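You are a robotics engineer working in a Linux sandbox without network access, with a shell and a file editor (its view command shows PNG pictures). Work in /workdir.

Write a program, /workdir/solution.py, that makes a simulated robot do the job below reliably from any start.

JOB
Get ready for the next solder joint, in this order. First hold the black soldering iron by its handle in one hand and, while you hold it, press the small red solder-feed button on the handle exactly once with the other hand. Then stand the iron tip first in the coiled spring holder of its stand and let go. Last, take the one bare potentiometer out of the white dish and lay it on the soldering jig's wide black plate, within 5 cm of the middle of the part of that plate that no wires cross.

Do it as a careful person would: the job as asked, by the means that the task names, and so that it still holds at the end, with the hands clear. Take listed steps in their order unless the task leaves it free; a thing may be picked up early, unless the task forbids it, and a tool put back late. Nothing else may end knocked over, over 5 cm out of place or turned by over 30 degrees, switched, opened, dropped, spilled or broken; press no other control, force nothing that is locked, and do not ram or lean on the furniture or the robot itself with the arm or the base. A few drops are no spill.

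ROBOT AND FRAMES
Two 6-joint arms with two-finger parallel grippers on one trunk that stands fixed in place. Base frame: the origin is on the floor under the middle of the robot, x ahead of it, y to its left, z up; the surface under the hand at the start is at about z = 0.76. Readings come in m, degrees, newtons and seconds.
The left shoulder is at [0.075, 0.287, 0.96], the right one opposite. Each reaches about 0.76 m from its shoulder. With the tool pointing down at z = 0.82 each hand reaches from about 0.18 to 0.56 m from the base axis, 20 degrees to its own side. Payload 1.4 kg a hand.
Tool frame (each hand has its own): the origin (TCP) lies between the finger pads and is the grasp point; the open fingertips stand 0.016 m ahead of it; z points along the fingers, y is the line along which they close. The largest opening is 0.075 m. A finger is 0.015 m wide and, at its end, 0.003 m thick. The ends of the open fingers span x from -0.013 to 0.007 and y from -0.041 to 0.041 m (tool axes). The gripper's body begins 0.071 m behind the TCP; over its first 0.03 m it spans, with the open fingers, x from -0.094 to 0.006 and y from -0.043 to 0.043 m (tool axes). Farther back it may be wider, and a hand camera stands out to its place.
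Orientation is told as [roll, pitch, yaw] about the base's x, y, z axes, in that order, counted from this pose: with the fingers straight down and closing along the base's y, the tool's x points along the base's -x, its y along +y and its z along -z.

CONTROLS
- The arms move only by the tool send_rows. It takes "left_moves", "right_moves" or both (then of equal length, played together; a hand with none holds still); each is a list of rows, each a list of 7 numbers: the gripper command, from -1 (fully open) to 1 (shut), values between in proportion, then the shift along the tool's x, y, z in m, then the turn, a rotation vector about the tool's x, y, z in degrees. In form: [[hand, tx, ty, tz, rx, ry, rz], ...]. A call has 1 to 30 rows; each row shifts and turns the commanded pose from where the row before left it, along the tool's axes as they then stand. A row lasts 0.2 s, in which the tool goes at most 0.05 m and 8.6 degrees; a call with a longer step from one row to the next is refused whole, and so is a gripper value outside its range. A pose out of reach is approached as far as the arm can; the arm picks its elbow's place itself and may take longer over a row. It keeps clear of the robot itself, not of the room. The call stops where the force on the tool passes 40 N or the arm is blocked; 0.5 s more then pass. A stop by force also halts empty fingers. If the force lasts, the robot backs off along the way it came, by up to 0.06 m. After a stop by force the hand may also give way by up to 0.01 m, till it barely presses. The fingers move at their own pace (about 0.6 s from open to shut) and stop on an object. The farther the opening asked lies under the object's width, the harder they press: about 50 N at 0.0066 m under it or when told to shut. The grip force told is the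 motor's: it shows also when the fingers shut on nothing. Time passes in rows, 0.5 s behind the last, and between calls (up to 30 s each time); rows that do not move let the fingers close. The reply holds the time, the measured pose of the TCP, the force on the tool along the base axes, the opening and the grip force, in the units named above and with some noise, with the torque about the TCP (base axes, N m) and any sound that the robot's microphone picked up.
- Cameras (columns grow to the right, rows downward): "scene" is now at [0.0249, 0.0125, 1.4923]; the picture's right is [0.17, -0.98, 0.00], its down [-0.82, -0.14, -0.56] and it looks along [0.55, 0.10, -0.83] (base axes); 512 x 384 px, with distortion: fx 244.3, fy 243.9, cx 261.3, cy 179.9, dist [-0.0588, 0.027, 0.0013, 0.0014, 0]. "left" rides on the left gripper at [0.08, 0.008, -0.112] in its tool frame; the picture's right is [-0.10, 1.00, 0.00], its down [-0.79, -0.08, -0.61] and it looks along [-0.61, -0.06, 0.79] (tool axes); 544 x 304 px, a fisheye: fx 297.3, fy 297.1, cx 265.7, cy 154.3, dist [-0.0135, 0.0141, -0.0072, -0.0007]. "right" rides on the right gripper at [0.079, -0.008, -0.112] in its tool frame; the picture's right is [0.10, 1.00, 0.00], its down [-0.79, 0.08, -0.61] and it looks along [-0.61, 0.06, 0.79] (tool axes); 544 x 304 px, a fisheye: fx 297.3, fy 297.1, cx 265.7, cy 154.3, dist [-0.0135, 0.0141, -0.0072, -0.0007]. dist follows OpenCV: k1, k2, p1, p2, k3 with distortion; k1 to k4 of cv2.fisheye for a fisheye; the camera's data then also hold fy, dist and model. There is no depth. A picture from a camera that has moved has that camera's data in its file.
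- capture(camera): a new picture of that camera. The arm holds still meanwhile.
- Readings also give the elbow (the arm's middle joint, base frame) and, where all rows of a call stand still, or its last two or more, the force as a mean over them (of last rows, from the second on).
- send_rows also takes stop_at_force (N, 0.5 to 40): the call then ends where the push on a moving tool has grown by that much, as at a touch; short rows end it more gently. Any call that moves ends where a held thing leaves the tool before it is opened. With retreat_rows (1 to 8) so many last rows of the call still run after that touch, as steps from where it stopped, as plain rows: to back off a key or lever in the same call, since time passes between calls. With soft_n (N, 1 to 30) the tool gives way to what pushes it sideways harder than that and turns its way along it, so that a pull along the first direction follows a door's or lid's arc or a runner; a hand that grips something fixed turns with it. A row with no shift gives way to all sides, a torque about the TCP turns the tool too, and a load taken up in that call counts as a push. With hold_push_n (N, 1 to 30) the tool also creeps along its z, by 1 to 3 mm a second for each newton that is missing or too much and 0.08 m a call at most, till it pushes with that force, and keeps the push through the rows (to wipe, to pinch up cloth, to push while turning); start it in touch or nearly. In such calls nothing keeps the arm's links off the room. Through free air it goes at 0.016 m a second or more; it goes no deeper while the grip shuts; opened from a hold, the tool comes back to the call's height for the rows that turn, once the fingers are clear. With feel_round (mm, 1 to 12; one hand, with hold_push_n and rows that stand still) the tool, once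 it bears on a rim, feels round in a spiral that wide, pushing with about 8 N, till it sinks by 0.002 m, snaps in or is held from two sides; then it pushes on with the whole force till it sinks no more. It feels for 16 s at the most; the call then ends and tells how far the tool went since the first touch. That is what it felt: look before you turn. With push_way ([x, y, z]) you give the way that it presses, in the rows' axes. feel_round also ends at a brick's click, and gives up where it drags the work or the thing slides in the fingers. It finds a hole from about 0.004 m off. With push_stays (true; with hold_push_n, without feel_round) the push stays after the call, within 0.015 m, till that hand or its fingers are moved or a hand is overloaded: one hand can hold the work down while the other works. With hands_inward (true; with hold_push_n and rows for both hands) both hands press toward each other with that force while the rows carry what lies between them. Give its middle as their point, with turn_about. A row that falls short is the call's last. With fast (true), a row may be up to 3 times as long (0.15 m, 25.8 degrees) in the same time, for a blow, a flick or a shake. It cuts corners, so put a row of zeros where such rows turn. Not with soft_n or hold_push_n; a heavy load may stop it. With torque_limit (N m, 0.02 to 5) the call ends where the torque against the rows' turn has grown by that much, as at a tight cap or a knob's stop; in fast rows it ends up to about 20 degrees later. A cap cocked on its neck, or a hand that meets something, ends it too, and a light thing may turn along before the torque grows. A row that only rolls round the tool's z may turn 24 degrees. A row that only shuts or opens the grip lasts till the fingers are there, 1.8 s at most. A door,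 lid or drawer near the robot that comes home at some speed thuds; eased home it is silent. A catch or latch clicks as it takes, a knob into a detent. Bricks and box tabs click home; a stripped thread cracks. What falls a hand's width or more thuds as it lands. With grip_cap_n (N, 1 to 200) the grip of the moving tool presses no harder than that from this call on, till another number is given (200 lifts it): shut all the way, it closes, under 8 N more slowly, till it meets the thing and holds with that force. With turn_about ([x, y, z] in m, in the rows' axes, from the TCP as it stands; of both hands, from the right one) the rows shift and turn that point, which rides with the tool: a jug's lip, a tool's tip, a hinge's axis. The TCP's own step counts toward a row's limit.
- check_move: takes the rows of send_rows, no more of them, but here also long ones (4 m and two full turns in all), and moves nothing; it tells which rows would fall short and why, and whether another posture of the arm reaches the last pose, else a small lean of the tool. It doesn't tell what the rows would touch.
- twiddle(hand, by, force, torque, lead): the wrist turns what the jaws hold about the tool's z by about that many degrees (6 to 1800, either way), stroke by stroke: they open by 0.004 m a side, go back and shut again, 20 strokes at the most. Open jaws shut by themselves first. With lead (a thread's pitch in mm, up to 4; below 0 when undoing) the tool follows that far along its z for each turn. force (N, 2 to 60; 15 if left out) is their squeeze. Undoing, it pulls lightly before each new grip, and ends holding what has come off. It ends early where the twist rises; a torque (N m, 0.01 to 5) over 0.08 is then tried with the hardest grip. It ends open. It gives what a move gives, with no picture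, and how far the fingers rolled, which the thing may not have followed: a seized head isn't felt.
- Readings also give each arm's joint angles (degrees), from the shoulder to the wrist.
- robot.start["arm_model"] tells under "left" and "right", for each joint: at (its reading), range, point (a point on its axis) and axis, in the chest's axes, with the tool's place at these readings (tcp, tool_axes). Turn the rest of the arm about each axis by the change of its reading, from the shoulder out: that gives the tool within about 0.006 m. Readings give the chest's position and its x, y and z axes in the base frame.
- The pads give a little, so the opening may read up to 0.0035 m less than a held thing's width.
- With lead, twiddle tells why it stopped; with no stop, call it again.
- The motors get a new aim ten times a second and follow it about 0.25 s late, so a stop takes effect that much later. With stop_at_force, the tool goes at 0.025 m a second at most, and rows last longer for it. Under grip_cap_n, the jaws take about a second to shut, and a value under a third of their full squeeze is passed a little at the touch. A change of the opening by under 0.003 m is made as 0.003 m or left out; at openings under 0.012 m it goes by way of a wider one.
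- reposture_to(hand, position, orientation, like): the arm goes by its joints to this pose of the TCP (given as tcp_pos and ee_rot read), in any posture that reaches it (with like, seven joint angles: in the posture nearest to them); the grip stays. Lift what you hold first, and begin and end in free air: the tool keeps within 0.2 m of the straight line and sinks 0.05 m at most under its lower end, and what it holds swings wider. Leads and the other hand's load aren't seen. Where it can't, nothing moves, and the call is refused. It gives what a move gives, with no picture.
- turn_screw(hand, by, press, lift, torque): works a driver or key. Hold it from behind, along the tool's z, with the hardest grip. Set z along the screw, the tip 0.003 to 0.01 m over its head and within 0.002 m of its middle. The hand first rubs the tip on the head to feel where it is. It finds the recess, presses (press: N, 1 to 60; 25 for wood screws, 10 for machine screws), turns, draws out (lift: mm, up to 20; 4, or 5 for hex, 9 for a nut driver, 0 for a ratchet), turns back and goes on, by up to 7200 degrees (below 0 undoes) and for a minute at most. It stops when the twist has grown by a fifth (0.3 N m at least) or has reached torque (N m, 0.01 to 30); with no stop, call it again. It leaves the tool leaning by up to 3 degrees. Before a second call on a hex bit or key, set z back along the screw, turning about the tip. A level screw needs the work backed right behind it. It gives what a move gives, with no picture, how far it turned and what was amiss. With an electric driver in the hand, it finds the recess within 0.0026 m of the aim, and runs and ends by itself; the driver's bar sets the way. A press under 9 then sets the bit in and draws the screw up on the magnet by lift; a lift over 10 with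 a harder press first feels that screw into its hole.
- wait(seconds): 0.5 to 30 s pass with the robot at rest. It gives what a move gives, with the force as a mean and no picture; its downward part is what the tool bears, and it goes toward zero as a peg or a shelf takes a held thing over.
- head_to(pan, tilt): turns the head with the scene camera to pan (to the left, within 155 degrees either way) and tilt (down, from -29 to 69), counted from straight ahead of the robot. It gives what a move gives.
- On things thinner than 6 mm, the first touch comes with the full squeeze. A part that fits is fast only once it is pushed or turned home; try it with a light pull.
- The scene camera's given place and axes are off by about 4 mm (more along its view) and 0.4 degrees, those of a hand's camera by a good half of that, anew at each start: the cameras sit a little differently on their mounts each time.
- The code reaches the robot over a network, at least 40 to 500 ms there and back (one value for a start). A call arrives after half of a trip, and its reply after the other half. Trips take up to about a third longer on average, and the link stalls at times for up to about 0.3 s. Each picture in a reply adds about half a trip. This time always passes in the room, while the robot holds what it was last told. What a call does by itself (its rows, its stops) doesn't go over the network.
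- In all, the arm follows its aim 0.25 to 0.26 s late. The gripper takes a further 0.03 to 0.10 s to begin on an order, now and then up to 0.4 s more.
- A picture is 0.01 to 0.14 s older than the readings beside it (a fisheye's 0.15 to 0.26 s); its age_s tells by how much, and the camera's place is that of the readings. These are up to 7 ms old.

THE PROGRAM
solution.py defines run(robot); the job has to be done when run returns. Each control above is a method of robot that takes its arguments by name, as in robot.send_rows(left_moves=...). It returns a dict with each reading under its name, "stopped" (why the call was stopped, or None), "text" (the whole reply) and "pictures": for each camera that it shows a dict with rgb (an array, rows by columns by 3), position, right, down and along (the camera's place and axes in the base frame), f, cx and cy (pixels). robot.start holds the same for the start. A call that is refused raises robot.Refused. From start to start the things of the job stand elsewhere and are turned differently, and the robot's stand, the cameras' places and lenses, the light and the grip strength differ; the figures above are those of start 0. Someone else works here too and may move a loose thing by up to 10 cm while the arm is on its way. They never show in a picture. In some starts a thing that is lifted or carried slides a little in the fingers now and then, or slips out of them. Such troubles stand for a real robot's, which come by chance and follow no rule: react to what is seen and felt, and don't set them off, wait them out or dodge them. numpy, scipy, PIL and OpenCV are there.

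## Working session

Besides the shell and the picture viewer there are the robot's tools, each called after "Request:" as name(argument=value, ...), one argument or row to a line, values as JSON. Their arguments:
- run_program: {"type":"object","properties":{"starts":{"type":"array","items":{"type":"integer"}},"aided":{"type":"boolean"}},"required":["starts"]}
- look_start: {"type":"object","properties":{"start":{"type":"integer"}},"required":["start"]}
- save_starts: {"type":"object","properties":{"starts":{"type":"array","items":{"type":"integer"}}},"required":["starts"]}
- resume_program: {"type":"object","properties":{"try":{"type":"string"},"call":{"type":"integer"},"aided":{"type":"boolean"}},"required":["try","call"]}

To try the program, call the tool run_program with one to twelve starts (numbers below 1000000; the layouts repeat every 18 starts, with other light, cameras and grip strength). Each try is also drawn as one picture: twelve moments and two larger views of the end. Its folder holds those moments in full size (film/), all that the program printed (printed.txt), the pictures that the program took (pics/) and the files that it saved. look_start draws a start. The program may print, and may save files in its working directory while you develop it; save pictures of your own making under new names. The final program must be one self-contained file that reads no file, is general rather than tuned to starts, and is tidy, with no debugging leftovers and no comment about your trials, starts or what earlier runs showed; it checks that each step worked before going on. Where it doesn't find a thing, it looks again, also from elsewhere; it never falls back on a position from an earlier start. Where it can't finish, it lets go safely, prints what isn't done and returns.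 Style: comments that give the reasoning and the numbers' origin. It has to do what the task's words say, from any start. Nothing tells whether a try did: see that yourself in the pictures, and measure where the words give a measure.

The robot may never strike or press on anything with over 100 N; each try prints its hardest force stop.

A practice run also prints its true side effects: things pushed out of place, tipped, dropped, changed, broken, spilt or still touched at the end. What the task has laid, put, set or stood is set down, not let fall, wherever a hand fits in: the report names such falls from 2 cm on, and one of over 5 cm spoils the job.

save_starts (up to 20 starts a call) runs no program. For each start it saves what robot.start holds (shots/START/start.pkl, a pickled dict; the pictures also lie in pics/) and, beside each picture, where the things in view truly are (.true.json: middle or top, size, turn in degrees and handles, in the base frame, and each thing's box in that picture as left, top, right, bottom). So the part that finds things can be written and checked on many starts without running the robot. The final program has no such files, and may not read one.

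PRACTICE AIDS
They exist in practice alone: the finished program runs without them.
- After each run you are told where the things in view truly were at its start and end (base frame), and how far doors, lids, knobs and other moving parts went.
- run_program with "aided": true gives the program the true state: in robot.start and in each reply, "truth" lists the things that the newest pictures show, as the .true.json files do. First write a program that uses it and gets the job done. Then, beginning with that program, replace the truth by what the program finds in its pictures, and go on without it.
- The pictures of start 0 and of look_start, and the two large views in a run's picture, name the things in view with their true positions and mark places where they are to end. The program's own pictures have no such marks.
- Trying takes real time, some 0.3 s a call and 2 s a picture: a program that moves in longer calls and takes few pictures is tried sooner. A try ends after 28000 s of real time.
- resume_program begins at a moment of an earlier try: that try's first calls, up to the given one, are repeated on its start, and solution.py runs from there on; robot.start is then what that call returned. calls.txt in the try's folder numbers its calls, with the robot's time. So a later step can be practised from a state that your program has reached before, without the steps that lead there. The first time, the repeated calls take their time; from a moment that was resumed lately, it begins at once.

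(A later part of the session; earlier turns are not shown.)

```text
truly, at the start (base frame, m): soldering iron middle [0.297, -0.317, 0.771], turned 70.0 degrees; solder feed button middle [0.3, -0.318, 0.782], slid to -0.0 (shut 0.0, open 0.002); spring holder top [0.514, -0.216, 0.777], turned -90.0 degrees; jig-held potentiometer middle [0.47, 0.186, 0.773], turned -90.0 degrees; black jig plate top [0.33, -0.005, 0.779], turned -95.0 degrees; lead plug middle [0.327, 0.056, 0.763], turned to -0.1 degrees (shut 0.0, open 100.0); jig-held potentiometer middle [0.295, -0.052, 0.772], turned -95.0 degrees; jig-held potentiometer middle [0.311, -0.054, 0.772], turned -95.0 degrees; short paper sheet middle [0.337, -0.258, 0.76], its own corners [[0.261, -0.176, 0.76], [0.247, -0.316, 0.761], [0.411, -0.334, 0.76], [0.429, -0.206, 0.76]], 100% lying open; jig-held potentiometer middle [0.326, -0.055, 0.772], turned -95.0 degrees; potentiometer shaft middle [0.294, -0.064, 0.77], turned to 150.0 degrees (shut 0.0, open 300.0); potentiometer shaft middle [0.31, -0.066, 0.77], turned to 150.0 degrees (shut 0.0, open 300.0); lead wire middle [0.322, 0.1, 0.762], turned to -0.2 degrees (shut 0.0, open 100.0); jig-held potentiometer middle [0.342, -0.056, 0.772], turned -95.0 degrees; potentiometer shaft middle [0.325, -0.067, 0.77], turned to 150.0 degrees (shut 0.0, open 300.0); lead wire middle [0.402, 0.029, 0.78], turned to -0.0 degrees (shut 0.0, open 100.0)
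truly, at the end (base frame, m): soldering iron middle [0.53, -0.218, 0.886], turned 174.0 degrees; solder feed button middle [0.521, -0.21, 0.888], slid to -0.0 (shut 0.0, open 0.002); spring holder top [0.514, -0.216, 0.777], turned -90.0 degrees; black jig plate top [0.33, -0.005, 0.779], turned -95.0 degrees; potentiometer shaft middle [0.45, -0.078, 0.771], turned to 150.0 degrees (shut 0.0, open 300.0); lead wire middle [0.451, -0.031, 0.78], turned to -0.1 degrees (shut 0.0, open 100.0); wired potentiometer middle [0.451, -0.065, 0.772], turned -95.0 degrees; potentiometer shaft middle [0.434, -0.076, 0.771], turned to 150.0 degrees (shut 0.0, open 300.0); lead wire middle [0.435, -0.03, 0.78], turned to -0.7 degrees (shut 0.0, open 100.0); wired potentiometer middle [0.435, -0.064, 0.772], turned -95.0 degrees; potentiometer shaft middle [0.419, -0.075, 0.771], turned to 150.0 degrees (shut 0.0, open 300.0); wired potentiometer middle [0.42, -0.062, 0.772], turned -95.0 degrees; lead wire middle [0.419, -0.029, 0.78], turned to -0.7 degrees (shut 0.0, open 100.0); potentiometer shaft middle [0.403, -0.073, 0.771], turned to 150.0 degrees (shut 0.0, open 300.0); lead wire middle [0.405, -0.028, 0.78], turned to -0.7 degrees (shut 0.0, open 100.0); wired potentiometer middle [0.404, -0.061, 0.772], turned -95.0 degrees
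truly, parts that move: solder feed button slides from 0 (shut) to 2 (open) mm: -0 at the start, -0 to 2 on the way, -0 at the end; lead plug turns from 0 (shut) to 100 (open) degrees: -0.1 at the start, -0.1 to -0.1 on the way, -0.1 at the end; potentiometer shaft turns from 0 (shut) to 300 (open) degrees: 150 at the start, 150 to 150 on the way, 150 at the end; potentiometer shaft turns from 0 (shut) to 300 (open) degrees: 150 at the start, 150 to 150 on the way, 150 at the end; lead wire turns from 0 (shut) to 100 (open) degrees: -0.2 at the start, -0.2 to -0.2 on the way, -0.2 at the end; potentiometer shaft turns from 0 (shut) to 300 (open) degrees: 150 at the start, 150 to 150 on the way, 150 at the end; lead wire turns from 0 (shut) to 100 (open) degrees: -0 at the start, -0 to -0 on the way, -0 at the end; lead plug turns from 0 (shut) to 100 (open) degrees: -0 at the start, -0 to -0 on the way, -0 at the end
Not done: one press of the feed button. Of 8 clicks heard, 8 came under the left hand.

start 168: the program ran to its end; ended at 503 s after 341 calls; force stops 0; side effects: none; picture: runs/041_start168/film.png
truly, at the start (base frame, m): soldering iron middle [0.297, -0.317, 0.771], turned 70.0 degrees; solder feed button middle [0.3, -0.318, 0.782], slid to -0.0 (shut 0.0, open 0.002); spring holder top [0.514, -0.216, 0.777], turned -90.0 degrees; jig-held potentiometer middle [0.47, 0.186, 0.773], turned -90.0 degrees; black jig plate top [0.33, -0.005, 0.779], turned -95.0 degrees; lead plug middle [0.327, 0.056, 0.763], turned to -0.1 degrees (shut 0.0, open 100.0); short paper sheet middle [0.337, -0.258, 0.76], its own corners [[0.261, -0.176, 0.76], [0.247, -0.316, 0.761], [0.411, -0.334, 0.76], [0.429, -0.206, 0.76]], 100%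 lying open; jig-held potentiometer middle [0.295, -0.052, 0.772], turned -95.0 degrees; jig-held potentiometer middle [0.311, -0.054, 0.772], turned -95.0 degrees; jig-held potentiometer middle [0.326, -0.055, 0.772], turned -95.0 degrees; potentiometer shaft middle [0.294, -0.064, 0.77], turned to 150.0 degrees (shut 0.0, open 300.0); lead wire middle [0.32, 0.12, 0.762], turned to 0.0 degrees (shut 0.0, open 100.0); lead wire middle [0.402, 0.029, 0.78], turned to -0.0 degrees (shut 0.0, open 100.0); potentiometer shaft middle [0.31, -0.066, 0.77], turned to 150.0 degrees (shut 0.0, open 300.0); jig-held potentiometer middle [0.342, -0.056, 0.772], turned -95.0 degrees; soldering jig middle [0.369, -0.054, 0.77], turned -95.0 degrees
truly, at the end (base frame, m): soldering iron middle [0.53, -0.215, 0.886], turned -178.0 degrees; solder feed button middle [0.519, -0.21, 0.889], slid to -0.0 (shut 0.0, open 0.002); spring holder top [0.514, -0.216, 0.777], turned -90.0 degrees; black jig plate top [0.33, -0.005, 0.779], turned -95.0 degrees; lead wire middle [0.451, -0.031, 0.78], turned to -0.1 degrees (shut 0.0, open 100.0); lead wire middle [0.435, -0.03, 0.78], turned to -0.7 degrees (shut 0.0, open 100.0); lead wire middle [0.419, -0.029, 0.78], turned to -0.7 degrees (shut 0.0, open 100.0); lead wire middle [0.45, 0.005, 0.781], turned to -0.0 degrees (shut 0.0, open 100.0); lead wire middle [0.434, 0.004, 0.78], turned to 0.0 degrees (shut 0.0, open 100.0); lead wire middle [0.405, -0.028, 0.78], turned to -0.7 degrees (shut 0.0, open 100.0); wired potentiometer middle [0.451, -0.065, 0.772], turned -95.0 degrees; lead wire middle [0.422, 0.006, 0.78], turned to 0.0 degrees (shut 0.0, open 100.0); wired potentiometer middle [0.435, -0.064, 0.772], turned -95.0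 degrees; potentiometer shaft middle [0.45, -0.078, 0.771], turned to 150.0 degrees (shut 0.0, open 300.0); potentiometer shaft middle [0.434, -0.076, 0.771], turned to 150.0 degrees (shut 0.0, open 300.0); wired potentiometer middle [0.42, -0.062, 0.772], turned -95.0 degrees
truly, parts that move: solder feed button slides from 0 (shut) to 2 (open) mm: -0 at the start, -0 to 2 on the way, -0 at the end; lead plug turns from 0 (shut) to 100 (open) degrees: -0.1 at the start, -0.1 to -0 on the way, -0 at the end; potentiometer shaft turns from 0 (shut) to 300 (open) degrees: 150 at the start, 150 to 150 on the way, 150 at the end; lead wire turns from 0 (shut) to 100 (open) degrees: 0 at the start, 0 to 0 on the way, 0 at the end; lead wire turns from 0 (shut) to 100 (open) degrees: -0 at the start, -0 to -0 on the way, -0 at the end; potentiometer shaft turns from 0 (shut) to 300 (open) degrees: 150 at the start, 150 to 150 on the way, 150 at the end; lead plug turns from 0 (shut) to 100 (open) degrees: -0 at the start, -0 to -0 on the way, -0 at the end; lead plug turns from 0 (shut) to 100 (open) degrees: -0 at the start, -0 to -0 on the way, -0 at the end
Not done: one press of the feed button. Of 9 clicks heard, 9 came under the left hand.

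start 102: the program ran to its end; ended at 253 s after 216 calls; force stops 0; side effects: none; picture: runs/041_start102/film.png
truly, at the start (base frame, m): soldering iron middle [0.267, -0.197, 0.771], turned 87.0 degrees; solder feed button middle [0.271, -0.197, 0.782], slid to -0.0 (shut 0.0, open 0.002); spring holder top [0.514, -0.116, 0.777], turned -90.0 degrees; jig-held potentiometer middle [0.47, 0.286, 0.773], turned -90.0 degrees; black jig plate top [0.33, 0.095, 0.779], turned -95.0 degrees; jig-held potentiometer middle [0.311, 0.046, 0.772], turned -95.0 degrees; jig-held potentiometer middle [0.326, 0.045, 0.772], turned -95.0 degrees; jig-held potentiometer middle [0.295, 0.048, 0.772], turned -95.0 degrees; jig-held potentiometer middle [0.342, 0.044, 0.772], turned -95.0 degrees; lead wire middle [0.402, 0.129, 0.78], turned to -0.0 degrees (shut 0.0, open 100.0); soldering jig middle [0.369, 0.046, 0.77], turned -95.0 degrees; lead wire middle [0.405, 0.072, 0.78], turned to -0.7 degrees (shut 0.0, open 100.0); jig-held potentiometer middle [0.357, 0.042, 0.772], turned -95.0 degrees; potentiometer shaft middle [0.31, 0.034, 0.77], turned to 150.0 degrees (shut 0.0, open 300.0); potentiometer shaft middle [0.325, 0.033, 0.77], turned to 150.0 degrees (shut 0.0, open 300.0); potentiometer shaft middle [0.294, 0.036, 0.77], turned to 150.0 degrees (shut 0.0, open 300.0)
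truly, at the end (base frame, m): soldering iron middle [0.267, -0.197, 0.771], turned 87.0 degrees; solder feed button middle [0.271, -0.197, 0.782], slid to -0.0 (shut 0.0, open 0.002); spring holder top [0.514, -0.116, 0.777], turned -90.0 degrees; jig-held potentiometer middle [0.47, 0.286, 0.773], turned -90.0 degrees; black jig plate top [0.33, 0.095, 0.779], turned -95.0 degrees; lead plug middle [0.348, 0.377, 0.763], turned to 0.0 degrees (shut 0.0, open 100.0); lead plug middle [0.353, 0.359, 0.765], turned to -0.0 degrees (shut 0.0, open 100.0); lead plug middle [0.291, 0.622, 0.766], turned to -0.0 degrees (shut 0.0, open 100.0); iron cable middle [0.366, -0.557, 0.764]; lead plug middle [0.362, 0.364, 0.763], turned to 0.0 degrees (shut 0.0, open 100.0); lead wire middle [0.315, 0.624, 0.766], turned to 0.0 degrees (shut 0.0, open 100.0); solder feed tube middle [0.354, -0.586, 0.763]; lead plug middle [0.291, 0.64, 0.766], turned to -0.0 degrees (shut 0.0, open 100.0); lead wire middle [0.335, 0.623, 0.765], turned to -0.0 degrees (shut 0.0, open 100.0); lead wire middle [0.315, 0.64, 0.766], turned to -0.0 degrees (shut 0.0, open 100.0); lead wire middle [0.371, 0.342, 0.762], turned to 0.0 degrees (shut 0.0, open 100.0)
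truly, parts that move: solder feed button slides from 0 (shut) to 2 (open) mm: -0 at the start, -0 to -0 on the way, -0 at the end; lead wire turns from 0 (shut) to 100 (open) degrees: -0 at the start, -0 to -0 on the way, -0 at the end; lead wire turns from 0 (shut) to 100 (open) degrees: -0.7 at the start, -0.7 to -0.7 on the way, -0.7 at the end; potentiometer shaft turns from 0 (shut) to 300 (open) degrees: 150 at the start, 150 to 150 on the way, 150 at the end; potentiometer shaft turns from 0 (shut) to 300 (open) degrees: 150 at the start, 150 to 150 on the way, 150 at the end; potentiometer shaft turns from 0 (shut) to 300 (open) degrees: 150 at the start, 150 to 150 on the way, 150 at the end; lead plug turns from 0 (shut) to 100 (open) degrees: 0 at the start, 0 to 0 on the way, 0 at the end; lead plug turns from 0 (shut) to 100 (open) degrees: -0 at the start, -0 to -0 on the way, -0 at the end
While pressing the iron's button and standing it in its coil: the iron is not in the hand.
While pressing the iron's button and standing it in its coil: the iron is not in the hand.
While pressing the iron's button and standing it in its coil: the iron is not in the hand.
While pressing the iron's button and standing it in its coil: the iron is not in the hand.
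While pressing the iron's button and standing it in its coil: the iron is not in the hand.
While pressing the iron's button and standing it in its coil: the iron is not in the hand.
While pressing the iron's button and standing it in its coil: the iron is not in the hand.
Not done: pressing the iron's button and standing it in its coil, since the iron is not in the hand.
Not done: one press of the feed button. Of 0 clicks heard, 0 came under the left hand.

start 120: the program ran to its end; ended at 427 s after 330 calls; force stops 1, the hardest at 40 N; side effects: none; picture: runs/041_start120/film.png
truly, at the start (base frame, m): soldering iron middle [0.267, -0.197, 0.771], turned 87.0 degrees; solder feed button middle [0.271, -0.197, 0.782], slid to -0.0 (shut 0.0, open 0.002); spring holder top [0.514, -0.116, 0.777], turned -90.0 degrees; jig-held potentiometer middle [0.47, 0.286, 0.773], turned -90.0 degrees; black jig plate top [0.33, 0.095, 0.779], turned -95.0 degrees; lead wire middle [0.402, 0.129, 0.78], turned to -0.0 degrees (shut 0.0, open 100.0); lead plug middle [0.327, 0.156, 0.763], turned to -0.1 degrees (shut 0.0, open 100.0); short paper sheet middle [0.337, -0.158, 0.76], its own corners [[0.261, -0.076, 0.76], [0.247, -0.216, 0.76], [0.411, -0.234, 0.76], [0.429, -0.106, 0.76]], 100% lying open; jig-held potentiometer middle [0.295, 0.048, 0.772], turned -95.0 degrees; jig-held potentiometer middle [0.311, 0.046, 0.772], turned -95.0 degrees; jig-held potentiometer middle [0.326, 0.045, 0.772], turned -95.0 degrees; soldering jig middle [0.369, 0.046, 0.77], turned -95.0 degrees; jig-held potentiometer middle [0.342, 0.044, 0.772], turned -95.0 degrees; lead plug middle [0.407, 0.164, 0.777], turned to 0.0 degrees (shut 0.0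, open 100.0); lead wire middle [0.405, 0.072, 0.78], turned to -0.7 degrees (shut 0.0, open 100.0); potentiometer shaft middle [0.294, 0.036, 0.77], turned to 150.0 degrees (shut 0.0, open 300.0)
truly, at the end (base frame, m): soldering iron middle [0.53, -0.116, 0.886], turned 178.0 degrees; solder feed button middle [0.519, -0.111, 0.889], slid to -0.0 (shut 0.0, open 0.002); spring holder top [0.514, -0.116, 0.777], turned -90.0 degrees; black jig plate top [0.33, 0.095, 0.779], turned -95.0 degrees; potentiometer shaft middle [0.45, 0.022, 0.771], turned to 150.0 degrees (shut 0.0, open 300.0); tip sponge middle [0.486, -0.067, 0.769]; wired potentiometer middle [0.451, 0.035, 0.772], turned -95.0 degrees; potentiometer shaft middle [0.434, 0.024, 0.771], turned to 150.0 degrees (shut 0.0, open 300.0); rubber band middle [0.493, 0.023, 0.762]; rubber band middle [0.499, 0.019, 0.761]; wired potentiometer middle [0.435, 0.036, 0.772], turned -95.0 degrees; lead wire middle [0.451, 0.069, 0.78], turned to -0.1 degrees (shut 0.0, open 100.0); potentiometer shaft middle [0.419, 0.025, 0.771], turned to 150.0 degrees (shut 0.0, open 300.0); lead wire middle [0.435, 0.07, 0.78], turned to -0.7 degrees (shut 0.0, open 100.0); wired potentiometer middle [0.42, 0.038, 0.772], turned -95.0 degrees; iron stand middle [0.513, -0.095, 0.804], turned -132.0 degrees
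truly, parts that move: solder feed button slides from 0 (shut) to 2 (open) mm: -0 at the start, -0 to 2 on the way, -0 at the end; lead wire turns from 0 (shut) to 100 (open) degrees: -0 at the start, -0 to -0 on the way, -0 at the end; lead plug turns from 0 (shut) to 100 (open) degrees: -0.1 at the start, -0.1 to -0.1 on the way, -0.1 at the end; lead plug turns from 0 (shut) to 100 (open) degrees: 0 at the start, 0 to 0 on the way, 0 at the end; lead wire turns from 0 (shut) to 100 (open) degrees: -0.7 at the start, -0.7 to -0.7 on the way, -0.7 at the end; potentiometer shaft turns from 0 (shut) to 300 (open) degrees: 150 at the start, 150 to 150 on the way, 150 at the end; lead plug turns from 0 (shut) to 100 (open) degrees: 0 at the start, 0 to 0 on the way, 0 at the end; lead plug turns from 0 (shut) to 100 (open) degrees: -0 at the start, -0 to -0 on the way, -0 at the end
Not done: one press of the feed button. Of 8 clicks heard, 8 came under the left hand.

start 138: the program ran to its end; ended at 292 s after 216 calls; force stops 0; side effects: none; picture: runs/041_start138/film.png
truly, at the start (base frame, m): soldering iron middle [0.267, -0.197, 0.771], turned 87.0 degrees; solder feed button middle [0.271, -0.197, 0.782], slid to -0.0 (shut 0.0, open 0.002); spring holder top [0.514, -0.116, 0.777], turned -90.0 degrees; jig-held potentiometer middle [0.47, 0.286, 0.773], turned -90.0 degrees; black jig plate top [0.33, 0.095, 0.779], turned -95.0 degrees; jig-held potentiometer middle [0.311, 0.046, 0.772], turned -95.0 degrees; jig-held potentiometer middle [0.326, 0.045, 0.772], turned -95.0 degrees; jig-held potentiometer middle [0.295, 0.048, 0.772], turned -95.0 degrees; jig-held potentiometer middle [0.342, 0.044, 0.772], turned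 -95.0 degrees; lead wire middle [0.402, 0.129, 0.78], turned to -0.0 degrees (shut 0.0, open 100.0); soldering jig middle [0.369, 0.046, 0.77], turned -95.0 degrees; potentiometer shaft middle [0.31, 0.034, 0.77], turned to 150.0 degrees (shut 0.0, open 300.0); jig-held potentiometer middle [0.357, 0.042, 0.772], turned -95.0 degrees; lead wire middle [0.405, 0.072, 0.78], turned to -0.7 degrees (shut 0.0, open 100.0); potentiometer shaft middle [0.325, 0.033, 0.77], turned to 150.0 degrees (shut 0.0, open 300.0); potentiometer shaft middle [0.294, 0.036, 0.77], turned to 150.0 degrees (shut 0.0, open 300.0)
truly, at the end (base frame, m): soldering iron middle [0.267, -0.197, 0.771], turned 87.0 degrees; solder feed button middle [0.271, -0.197, 0.782], slid to -0.0 (shut 0.0, open 0.002); spring holder top [0.514, -0.116, 0.777], turned -90.0 degrees; jig-held potentiometer middle [0.47, 0.286, 0.773], turned -90.0 degrees; black jig plate top [0.33, 0.095, 0.779], turned -95.0 degrees; lead plug middle [0.348, 0.377, 0.763], turned to 0.0 degrees (shut 0.0, open 100.0); lead plug middle [0.353, 0.359, 0.765], turned to -0.0 degrees (shut 0.0, open 100.0); lead plug middle [0.291, 0.622, 0.766], turned to -0.0 degrees (shut 0.0, open 100.0); lead plug middle [0.362, 0.364, 0.763], turned to 0.0 degrees (shut 0.0, open 100.0); iron cable middle [0.366, -0.557, 0.764]; lead wire middle [0.315, 0.624, 0.766], turned to 0.0 degrees (shut 0.0, open 100.0); solder feed tube middle [0.354, -0.586, 0.763]; lead plug middle [0.291, 0.64, 0.766], turned to -0.0 degrees (shut 0.0, open 100.0); lead wire middle [0.335, 0.623, 0.765], turned to -0.0 degrees (shut 0.0, open 100.0); lead wire middle [0.315, 0.64, 0.766], turned to -0.0 degrees (shut 0.0, open 100.0); lead plug middle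 [0.291, 0.657, 0.766], turned to -0.0 degrees (shut 0.0, open 100.0)
truly, parts that move: solder feed button slides from 0 (shut) to 2 (open) mm: -0 at the start, -0 to -0 on the way, -0 at the end; lead wire turns from 0 (shut) to 100 (open) degrees: -0 at the start, -0 to -0 on the way, -0 at the end; potentiometer shaft turns from 0 (shut) to 300 (open) degrees: 150 at the start, 150 to 150 on the way, 150 at the end; lead wire turns from 0 (shut) to 100 (open) degrees: -0.7 at the start, -0.7 to -0.7 on the way, -0.7 at the end; potentiometer shaft turns from 0 (shut) to 300 (open) degrees: 150 at the start, 150 to 150 on the way, 150 at the end; potentiometer shaft turns from 0 (shut) to 300 (open) degrees: 150 at the start, 150 to 150 on the way, 150 at the end; lead plug turns from 0 (shut) to 100 (open) degrees: 0 at the start, 0 to 0 on the way, 0 at the end; lead plug turns from 0 (shut) to 100 (open) degrees: -0 at the start, -0 to -0 on the way, -0 at the end
While pressing the iron's button and standing it in its coil: the iron is not in the hand.
While pressing the iron's button and standing it in its coil: the iron is not in the hand.
While pressing the iron's button and standing it in its coil: the iron is not in the hand.
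While pressing the iron's button and standing it in its coil: the iron is not in the hand.
While pressing the iron's button and standing it in its coil: the iron is not in the hand.
While pressing the iron's button and standing it in its coil: the iron is not in the hand.
While pressing the iron's button and standing it in its coil: the iron is not in the hand.
Not done: pressing the iron's button and standing it in its coil, since the iron is not in the hand.
Not done: one press of the feed button. Of 0 clicks heard, 0 came under the left hand.

start 156: the program ran to its end; ended at 284 s after 217 calls; force stops 0; side effects: none; picture: runs/041_start156/film.png
truly, at the start (base frame, m): soldering iron middle [0.267, -0.197, 0.771], turned 87.0 degrees; solder feed button middle [0.271, -0.197, 0.782], slid to -0.0 (shut 0.0, open 0.002); spring holder top [0.514, -0.116, 0.777], turned -90.0 degrees; jig-held potentiometer middle [0.47, 0.286, 0.773], turned -90.0 degrees; black jig plate top [0.33, 0.095, 0.779], turned -95.0 degrees; short paper sheet middle [0.337, -0.158, 0.76], its own corners [[0.261, -0.076, 0.76], [0.247, -0.216, 0.76], [0.411, -0.234, 0.76], [0.429, -0.106, 0.76]], 100% lying open; packing tape roll middle [0.463, -0.224, 0.797], turned -90.0 degrees; pen cap middle [0.407, -0.152, 0.763], turned 94.0 degrees; circuit board middle [0.467, -0.214, 0.761], turned -97.0 degrees; jig-held potentiometer middle [0.295, 0.048, 0.772], turned -95.0 degrees; lower paper sheet middle [0.378, -0.045, 0.76], its own corners [[0.276, 0.062, 0.76], [0.255, -0.128, 0.761], [0.48, -0.154, 0.76], [0.5, 0.039, 0.76]], 100% lying open; jig-held potentiometer middle [0.311, 0.046, 0.772], turned -95.0 degrees; potentiometer shaft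 middle [0.294, 0.036, 0.77], turned to 150.0 degrees (shut 0.0, open 300.0); potentiometer shaft middle [0.31, 0.034, 0.77], turned to 150.0 degrees (shut 0.0, open 300.0); jig-held potentiometer middle [0.326, 0.045, 0.772], turned -95.0 degrees; potentiometer shaft middle [0.325, 0.033, 0.77], turned to 150.0 degrees (shut 0.0, open 300.0)
truly, at the end (base frame, m): soldering iron middle [0.267, -0.197, 0.771], turned 87.0 degrees; solder feed button middle [0.271, -0.197, 0.782], slid to -0.0 (shut 0.0, open 0.002); spring holder top [0.514, -0.116, 0.777], turned -90.0 degrees; black jig plate top [0.33, 0.095, 0.779], turned -95.0 degrees; lead plug middle [0.348, 0.377, 0.763], turned to 0.0 degrees (shut 0.0, open 100.0); lead plug middle [0.353, 0.359, 0.765], turned to -0.0 degrees (shut 0.0, open 100.0); lead plug middle [0.291, 0.622, 0.766], turned to -0.0 degrees (shut 0.0, open 100.0); iron cable middle [0.366, -0.557, 0.764]; lead plug middle [0.362, 0.364, 0.763], turned to 0.0 degrees (shut 0.0, open 100.0); lead wire middle [0.315, 0.624, 0.766], turned to 0.0 degrees (shut 0.0, open 100.0); solder feed tube middle [0.354, -0.586, 0.763]; lead plug middle [0.291, 0.64, 0.766], turned to -0.0 degrees (shut 0.0, open 100.0); lead wire middle [0.335, 0.623, 0.765], turned to -0.0 degrees (shut 0.0, open 100.0); lead wire middle [0.315, 0.64, 0.766], turned to -0.0 degrees (shut 0.0, open 100.0); lead wire middle [0.356, 0.623, 0.766], turned to 0.0 degrees (shut 0.0, open 100.0); lead plug middle [0.291, 0.657, 0.766], turned to -0.0 degrees (shut 0.0, open 100.0)
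truly, parts that move: solder feed button slides from 0 (shut) to 2 (open) mm: -0 at the start, -0 to -0 on the way, -0 at the end; potentiometer shaft turns from 0 (shut) to 300 (open) degrees: 150 at the start, 150 to 150 on the way, 150 at the end; potentiometer shaft turns from 0 (shut) to 300 (open) degrees: 150 at the start, 150 to 150 on the way, 150 at the end; potentiometer shaft turns from 0 (shut) to 300 (open) degrees: 150 at the start, 150 to 150 on the way, 150 at the end; lead plug turns from 0 (shut) to 100 (open) degrees: 0 at the start, 0 to 0 on the way, 0 at the end; lead plug turns from 0 (shut) to 100 (open) degrees: -0 at the start, -0 to -0 on the way, -0 at the end; lead plug turns from 0 (shut) to 100 (open) degrees: -0 at the start, -0 to -0 on the way, -0 at the end; lead plug turns from 0 (shut) to 100 (open) degrees: 0 at the start, 0 to 0 on the way, 0 at the end
While pressing the iron's button and standing it in its coil: the iron is not in the hand.
While pressing the iron's button and standing it in its coil: the iron is not in the hand.
While pressing the iron's button and standing it in its coil: the iron is not in the hand.
While pressing the iron's button and standing it in its coil: the iron is not in the hand.
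While pressing the iron's button and standing it in its coil: the iron is not in the hand.
While pressing the iron's button and standing it in its coil: the iron is not in the hand.
While pressing the iron's button and standing it in its coil: the iron is not in the hand.
Not done: pressing the iron's button and standing it in its coil, since the iron is not in the hand.
Not done: one press of the feed button. Of 0 clicks heard, 0 came under the left hand.

start 84: the program ran to its end; ended at 448 s after 331 calls; force stops 0; side effects: none; picture: runs/041_start84/film.png
truly, at the start (base frame, m): soldering iron middle [0.267, -0.197, 0.771], turned 87.0 degrees; solder feed button middle [0.271, -0.197, 0.782], slid to -0.0 (shut 0.0, open 0.002); spring holder top [0.514, -0.116, 0.777], turned -90.0 degrees; jig-held potentiometer middle [0.47, 0.286, 0.773], turned -90.0 degrees; black jig plate top [0.33, 0.095, 0.779], turned -95.0 degrees; jig-held potentiometer middle [0.311, 0.046, 0.772], turned -95.0 degrees; jig-held potentiometer middle [0.326, 0.045, 0.772], turned -95.0 degrees; jig-held potentiometer middle [0.295, 0.048, 0.772], turned -95.0 degrees; jig-held potentiometer middle [0.342, 0.044, 0.772], turned -95.0 degrees; soldering jig middle [0.369, 0.046, 0.77], turned -95.0 degrees; jig-held potentiometer middle [0.357, 0.042, 0.772], turned -95.0 degrees; potentiometer shaft middle [0.31, 0.034, 0.77], turned to 150.0 degrees (shut 0.0, open 300.0); potentiometer shaft middle [0.325, 0.033, 0.77], turned to 150.0 degrees (shut 0.0, open 300.0); lead wire middle [0.405, 0.072, 0.78], turned to -0.7 degrees (shut 0.0, open 100.0); lead wire middle [0.402, 0.129, 0.78], turned to -0.0 degrees (shut 0.0, open 100.0); potentiometer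 shaft middle [0.294, 0.036, 0.77], turned to 150.0 degrees (shut 0.0, open 300.0)
truly, at the end (base frame, m): soldering iron middle [0.53, -0.115, 0.886], turned -179.0 degrees; solder feed button middle [0.518, -0.111, 0.889], slid to -0.0 (shut 0.0, open 0.002); spring holder top [0.514, -0.116, 0.777], turned -90.0 degrees; black jig plate top [0.33, 0.095, 0.779], turned -95.0 degrees; tip sponge middle [0.486, -0.067, 0.769]; potentiometer shaft middle [0.45, 0.022, 0.771], turned to 150.0 degrees (shut 0.0, open 300.0); wired potentiometer middle [0.451, 0.035, 0.772], turned -95.0 degrees; rubber band middle [0.493, 0.023, 0.762]; potentiometer shaft middle [0.434, 0.024, 0.771], turned to 150.0 degrees (shut 0.0, open 300.0); rubber band middle [0.499, 0.019, 0.761]; wired potentiometer middle [0.435, 0.036, 0.772], turned -95.0 degrees; lead wire middle [0.451, 0.069, 0.78], turned to -0.1 degrees (shut 0.0, open 100.0); iron stand middle [0.513, -0.095, 0.804], turned -132.0 degrees; potentiometer shaft middle [0.419, 0.025, 0.771], turned to 150.0 degrees (shut 0.0, open 300.0); wired potentiometer middle [0.42, 0.038, 0.772], turned -95.0 degrees; lead wire middle [0.435, 0.07, 0.78], turned to -0.7 degrees (shut 0.0, open 100.0)
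truly, parts that move: solder feed button slides from 0 (shut) to 2 (open) mm: -0 at the start, -0 to 2 on the way, -0 at the end; potentiometer shaft turns from 0 (shut) to 300 (open) degrees: 150 at the start, 150 to 150 on the way, 150 at the end; potentiometer shaft turns from 0 (shut) to 300 (open) degrees: 150 at the start, 150 to 150 on the way, 150 at the end; lead wire turns from 0 (shut) to 100 (open) degrees: -0.7 at the start, -0.7 to -0.7 on the way, -0.7 at the end; lead wire turns from 0 (shut) to 100 (open) degrees: -0 at the start, -0 to -0 on the way, -0 at the end; potentiometer shaft turns from 0 (shut) to 300 (open) degrees: 150 at the start, 150 to 150 on the way, 150 at the end; lead plug turns from 0 (shut) to 100 (open) degrees: 0 at the start, 0 to 0 on the way, 0 at the end; lead plug turns from 0 (shut) to 100 (open) degrees: -0 at the start, -0 to -0 on the way, -0 at the end
While pressing the iron's button and standing it in its coil: the iron is not in the hand.
Not done: one press of the feed button. Of 8 clicks heard, 8 came under the left hand.

start 97: the program ran to its end; ended at 365 s after 323 calls; force stops 0; side effects: none; picture: runs/041_start97/film.png
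truly, at the start (base frame, m): soldering iron middle [0.418, -0.19, 0.771], turned 102.0 degrees; solder feed button middle [0.422, -0.188, 0.782], slid to -0.0 (shut 0.0, open 0.002); spring holder top [0.614, -0.116, 0.777], turned -90.0 degrees; jig-held potentiometer middle [0.57, 0.286, 0.773], turned -90.0 degrees; black jig plate top [0.43, 0.095, 0.779], turned -95.0 degrees; short paper sheet middle [0.437, -0.158, 0.76], its own corners [[0.361, -0.076, 0.76], [0.347, -0.216, 0.76], [0.511, -0.234, 0.76], [0.529, -0.106, 0.76]], 100% lying open; jig-held potentiometer middle [0.395, 0.048, 0.772], turned -95.0 degrees; jig-held potentiometer middle [0.411, 0.046, 0.772], turned -95.0 degrees; lower paper sheet middle [0.478, -0.045, 0.76], its own corners [[0.376, 0.062, 0.76], [0.355, -0.128, 0.761], [0.58, -0.154, 0.76], [0.6, 0.039, 0.76]], 100% lying open; jig-held potentiometer middle [0.426, 0.045, 0.772], turned -95.0 degrees; pen cap middle [0.507, -0.152, 0.763], turned 94.0 degrees; jig-held potentiometer middle [0.442, 0.044, 0.772], turned -95.0 degrees; lead plug middle [0.427, 0.156, 0.763], turned to -0.1 degrees (shut 0.0, open 100.0); jig-held potentiometer middle [0.457, 0.042, 0.772], turned -95.0 degrees; jig-held potentiometer middle [0.473, 0.041, 0.772], turned -95.0 degrees; soldering jig middle [0.469, 0.046, 0.77], turned -95.0 degrees
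truly, at the end (base frame, m): soldering iron middle [0.627, -0.109, 0.886], turned -154.0 degrees; solder feed button middle [0.615, -0.11, 0.889], slid to -0.0 (shut 0.0, open 0.002); spring holder top [0.614, -0.116, 0.777], turned -90.0 degrees; black jig plate top [0.43, 0.095, 0.779], turned -95.0 degrees; lead wire middle [0.519, 0.071, 0.78], turned to -0.7 degrees (shut 0.0, open 100.0); lead wire middle [0.535, 0.07, 0.78], turned to -0.7 degrees (shut 0.0, open 100.0); lead wire middle [0.505, 0.072, 0.78], turned to -0.7 degrees (shut 0.0, open 100.0); lead wire middle [0.551, 0.069, 0.78], turned to -0.0 degrees (shut 0.0, open 100.0); wired potentiometer middle [0.52, 0.038, 0.772], turned -95.0 degrees; wired potentiometer middle [0.535, 0.036, 0.772], turned -95.0 degrees; potentiometer shaft middle [0.519, 0.025, 0.771], turned to 150.0 degrees (shut 0.0, open 300.0); wired potentiometer middle [0.504, 0.039, 0.772], turned -95.0 degrees; potentiometer shaft middle [0.534, 0.024, 0.771], turned to 150.0 degrees (shut 0.0, open 300.0); potentiometer shaft middle [0.503, 0.027, 0.771], turned to 150.0 degrees (shut 0.0, open 300.0); wired potentiometer middle [0.551, 0.035, 0.772], turned -95.0 degrees; potentiometer shaft middle [0.55, 0.022, 0.771], turned to 150.0 degrees (shut 0.0, open 300.0)
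truly, parts that move: solder feed button slides from 0 (shut) to 2 (open) mm: -0 at the start, -0 to 2 on the way, -0 at the end; lead plug turns from 0 (shut) to 100 (open) degrees: -0.1 at the start, -0.1 to -0.1 on the way, -0.1 at the end; lead plug turns from 0 (shut) to 100 (open) degrees: -0 at the start, -0 to -0 on the way, -0 at the end; lead plug turns from 0 (shut) to 100 (open) degrees: 0 at the start, 0 to 0 on the way, 0 at the end; lead plug turns from 0 (shut) to 100 (open) degrees: -0 at the start, -0 to -0 on the way, -0 at the end; lead wire turns from 0 (shut) to 100 (open) degrees: 0 at the start, 0 to 0 on the way, 0 at the end; lead plug turns from 0 (shut) to 100 (open) degrees: -0 at the start, -0 to -0 on the way, -0 at the end; lead plug turns from 0 (shut) to 100 (open) degrees: -0 at the start, -0 to -0 on the way, -0 at the end
Not done: one press of the feed button. Of 8 clicks heard, 8 came under the left hand.

start 115: the program ran to its end; ended at 522 s after 349 calls; force stops 0; side effects: none; picture: runs/041_start115/film.png
truly, at the start (base frame, m): soldering iron middle [0.418, -0.19, 0.771], turned 102.0 degrees; solder feed button middle [0.422, -0.188, 0.782], slid to -0.0 (shut 0.0, open 0.002); spring holder top [0.614, -0.116, 0.777], turned -90.0 degrees; jig-held potentiometer middle [0.57, 0.286, 0.773], turned -90.0 degrees; black jig plate top [0.43, 0.095, 0.779], turned -95.0 degrees; jig-held potentiometer middle [0.395, 0.048, 0.772], turned -95.0 degrees; potentiometer shaft middle [0.394, 0.036, 0.77], turned to 150.0 degrees (shut 0.0, open 300.0); jig-held potentiometer middle [0.411, 0.046, 0.772], turned -95.0 degrees; jig-held potentiometer middle [0.426, 0.045, 0.772], turned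 -95.0 degrees; jig-held potentiometer middle [0.442, 0.044, 0.772], turned -95.0 degrees; lead plug middle [0.427, 0.156, 0.763], turned to -0.1 degrees (shut 0.0, open 100.0); jig-held potentiometer middle [0.457, 0.042, 0.772], turned -95.0 degrees; short paper sheet middle [0.437, -0.158, 0.76], its own corners [[0.361, -0.076, 0.76], [0.347, -0.216, 0.76], [0.511, -0.234, 0.76], [0.529, -0.106, 0.76]], 100% lying open; soldering jig middle [0.469, 0.046, 0.77], turned -95.0 degrees; jig-held potentiometer middle [0.473, 0.041, 0.772], turned -95.0 degrees; lead wire middle [0.505, 0.072, 0.78], turned to -0.7 degrees (shut 0.0, open 100.0)
truly, at the end (base frame, m): soldering iron middle [0.628, -0.11, 0.887], turned -161.0 degrees; solder feed button middle [0.616, -0.109, 0.889], slid to -0.0 (shut 0.0, open 0.002); spring holder top [0.614, -0.116, 0.777], turned -90.0 degrees; black jig plate top [0.43, 0.095, 0.779], turned -95.0 degrees; lead wire middle [0.519, 0.071, 0.78], turned to -0.7 degrees (shut 0.0, open 100.0); lead wire middle [0.535, 0.07, 0.78], turned to -0.7 degrees (shut 0.0, open 100.0); lead wire middle [0.505, 0.072, 0.78], turned to -0.7 degrees (shut 0.0, open 100.0); lead wire middle [0.551, 0.069, 0.78], turned to -0.0 degrees (shut 0.0, open 100.0); wired potentiometer middle [0.52, 0.038, 0.772], turned -95.0 degrees; wired potentiometer middle [0.535, 0.036, 0.772], turned -95.0 degrees; potentiometer shaft middle [0.519, 0.025, 0.771], turned to 150.0 degrees (shut 0.0, open 300.0); wired potentiometer middle [0.504, 0.039, 0.772], turned -95.0 degrees; potentiometer shaft middle [0.534, 0.024, 0.771], turned to 150.0 degrees (shut 0.0, open 300.0); potentiometer shaft middle [0.503, 0.027, 0.771], turned to 150.0 degrees (shut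 0.0, open 300.0); wired potentiometer middle [0.551, 0.035, 0.772], turned -95.0 degrees; jig-held potentiometer middle [0.489, 0.04, 0.772], turned -95.0 degrees
truly, parts that move: solder feed button slides from 0 (shut) to 2 (open) mm: -0 at the start, -0 to 2 on the way, -0 at the end; potentiometer shaft turns from 0 (shut) to 300 (open) degrees: 150 at the start, 150 to 150 on the way, 150 at the end; lead plug turns from 0 (shut) to 100 (open) degrees: -0.1 at the start, -0.1 to -0.1 on the way, -0.1 at the end; lead wire turns from 0 (shut) to 100 (open) degrees: -0.7 at the start, -0.7 to -0.7 on the way, -0.7 at the end; lead plug turns from 0 (shut) to 100 (open) degrees: -0 at the start, -0 to -0 on the way, -0 at the end; lead plug turns from 0 (shut) to 100 (open) degrees: 0 at the start, 0 to 0 on the way, 0 at the end; lead plug turns from 0 (shut) to 100 (open) degrees: -0 at the start, -0 to -0 on the way, -0 at the end; lead wire turns from 0 (shut) to 100 (open) degrees: 0 at the start, 0 to 0 on the way, 0 at the end
Not done: one press of the feed button. Of 8 clicks heard, 8 came under the left hand.
```

```bash
cd /workdir; for s in 102 138 156 120 84; do echo "== $s"; grep -E 'creep|before grip|gap|\*  ?stopped|\* stop' runs/041_start$s/dev.txt | grep -v ' S G' | cut -c1-170 | head -12; done
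```

```text
== 102
[c27 p5 t28.1] creep [19.2 17.1 14.8 12.8 10.7  8.4  6.7  4.3  2.  -0.4 -3.2 -4.2 -4.3]
[c30 p7 t29.5] before grip 0.04503 0.003505
[c31 p7 t35.5] gap 0.0348
[c58 p12 t63.8] creep [18.1 15.5 13.3 11.3  9.   6.8  4.1  2.2 -0.3 -2.2 -3.7 -3.8 -4.2]
[c61 p14 t65.2] before grip 0.04746 0.005208
[c62 p14 t71.1] gap 0.0348
[c88 p19 t98.6] creep [16.6 14.5 12.6 10.5  7.2  5.5  3.1  0.7 -1.1 -2.8 -4.1 -4.2]
[c91 p21 t100.0] before grip 0.04518 0.003285
[c92 p21 t105.9] gap 0.0341
[c118 p26 t133.8] creep [17.4 14.8 12.3 10.5  9.   5.8  3.2  0.6 -1.7 -3.4 -4.2 -4.2]
[c121 p28 t135.3] before grip 0.04564 0.004382
[c122 p28 t141.2] gap 0.0329
== 138
[c25 p5 t30.8] creep [16.9 14.6 12.6 10.4  8.1  5.6  3.1  1.1 -1.  -4.  -4.2 -4.3]
[c28 p7 t32.6] before grip 0.04501 0.004768
[c29 p7 t39.0] gap 0.0382
[c55 p12 t71.2] creep [16.7 15.  13.6 10.4  7.2  5.6  3.1  1.5 -0.5 -3.5 -4.  -4. ]
[c58 p14 t73.0] before grip 0.04584 0.004554
[c59 p14 t79.3] gap 0.0372
[c88 p19 t114.7] creep [19.5 16.3 14.6 11.8  9.9  8.2  5.9  3.7  1.4  0.  -2.9 -4.3 -4.4 -4.5]
[c91 p21 t116.5] before grip 0.04611 0.0008433
[c92 p21 t122.8] gap 0.0438
[c118 p26 t155.2] creep [16.8 14.8 12.  10.   8.2  5.6  3.6  1.7 -1.1 -3.2 -4.1 -4.5]
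[c121 p28 t157.0] before grip 0.04507 0.004587
[c122 p28 t163.3] gap 0.0384
== 156
[c25 p5 t29.8] creep [17.6 15.4 13.  11.   8.6  6.   4.3  0.9 -1.4 -3.4 -4.1 -4.1]
[c28 p7 t31.6] before grip 0.04556 0.00451
[c29 p7 t37.8] gap 0.0338
[c55 p12 t69.3] creep [16.8 14.4 12.4  9.1  7.4  5.4  3.7  0.3 -1.1 -3.8 -4.  -4. ]
[c58 p14 t71.0] before grip 0.04658 0.004014
[c59 p14 t77.3] gap 0.0348
[c87 p19 t110.5] creep [20.3 18.  15.5 13.  10.4  9.   6.5  4.2  2.  -0.4 -3.3 -4.3 -4.4]
[c90 p21 t112.3] before grip 0.0453 0.001977
[c91 p21 t118.5] gap 0.0366
[c117 p26 t149.9] creep [16.9 15.2 12.9 10.8  7.6  5.4  3.4  1.4 -0.7 -3.5 -4.1 -4.1]
[c120 p28 t151.6] before grip 0.046 0.004924
[c121 p28 t157.8] gap 0.0344
== 120
[c25 p5 t28.0] creep [18.9 16.8 15.  12.7 10.1  7.8  4.9  1.6 -0.3 -2.6 -3.9 -4. ]
[c28 p7 t29.5] before grip 0.04501 0.005223
[c29 p7 t31.0]   * stopped in row 1 (right hand): the force on the tool passed its limit at 40 N (the readings are from after the stop); the commanded pose is now the mea
[c29 p7 t31.0] gap 0.0279
[c324 p51 t417.0] creep [15.3 13.2 11.9  9.7  6.8  4.3  3.7  0.2 -1.9 -3.4 -5.9 -7.9 -8.1 -8.1]
== 84
[c25 p5 t28.7] creep [16.1 14.2 12.2  9.5  7.9  5.4  3.   1.3 -2.4 -3.9 -4.  -4. ]
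[c28 p7 t30.3] before grip 0.04616 0.005064
[c29 p7 t36.5] gap 0.0331
[c56 p12 t67.5] creep [17.  14.7 12.9 10.4  8.1  6.6  4.4  1.9 -0.4 -2.6 -4.1 -4.2 -4.4]
[c59 p14 t69.1] before grip 0.04714 0.004721
[c60 p14 t75.2] gap 0.0312
[c325 p50 t437.4] creep [17.8 15.4 13.4 11.4  8.2  6.5  4.9  3.9  0.7 -1.6 -3.2 -5.4 -5.7 -5.9]
```

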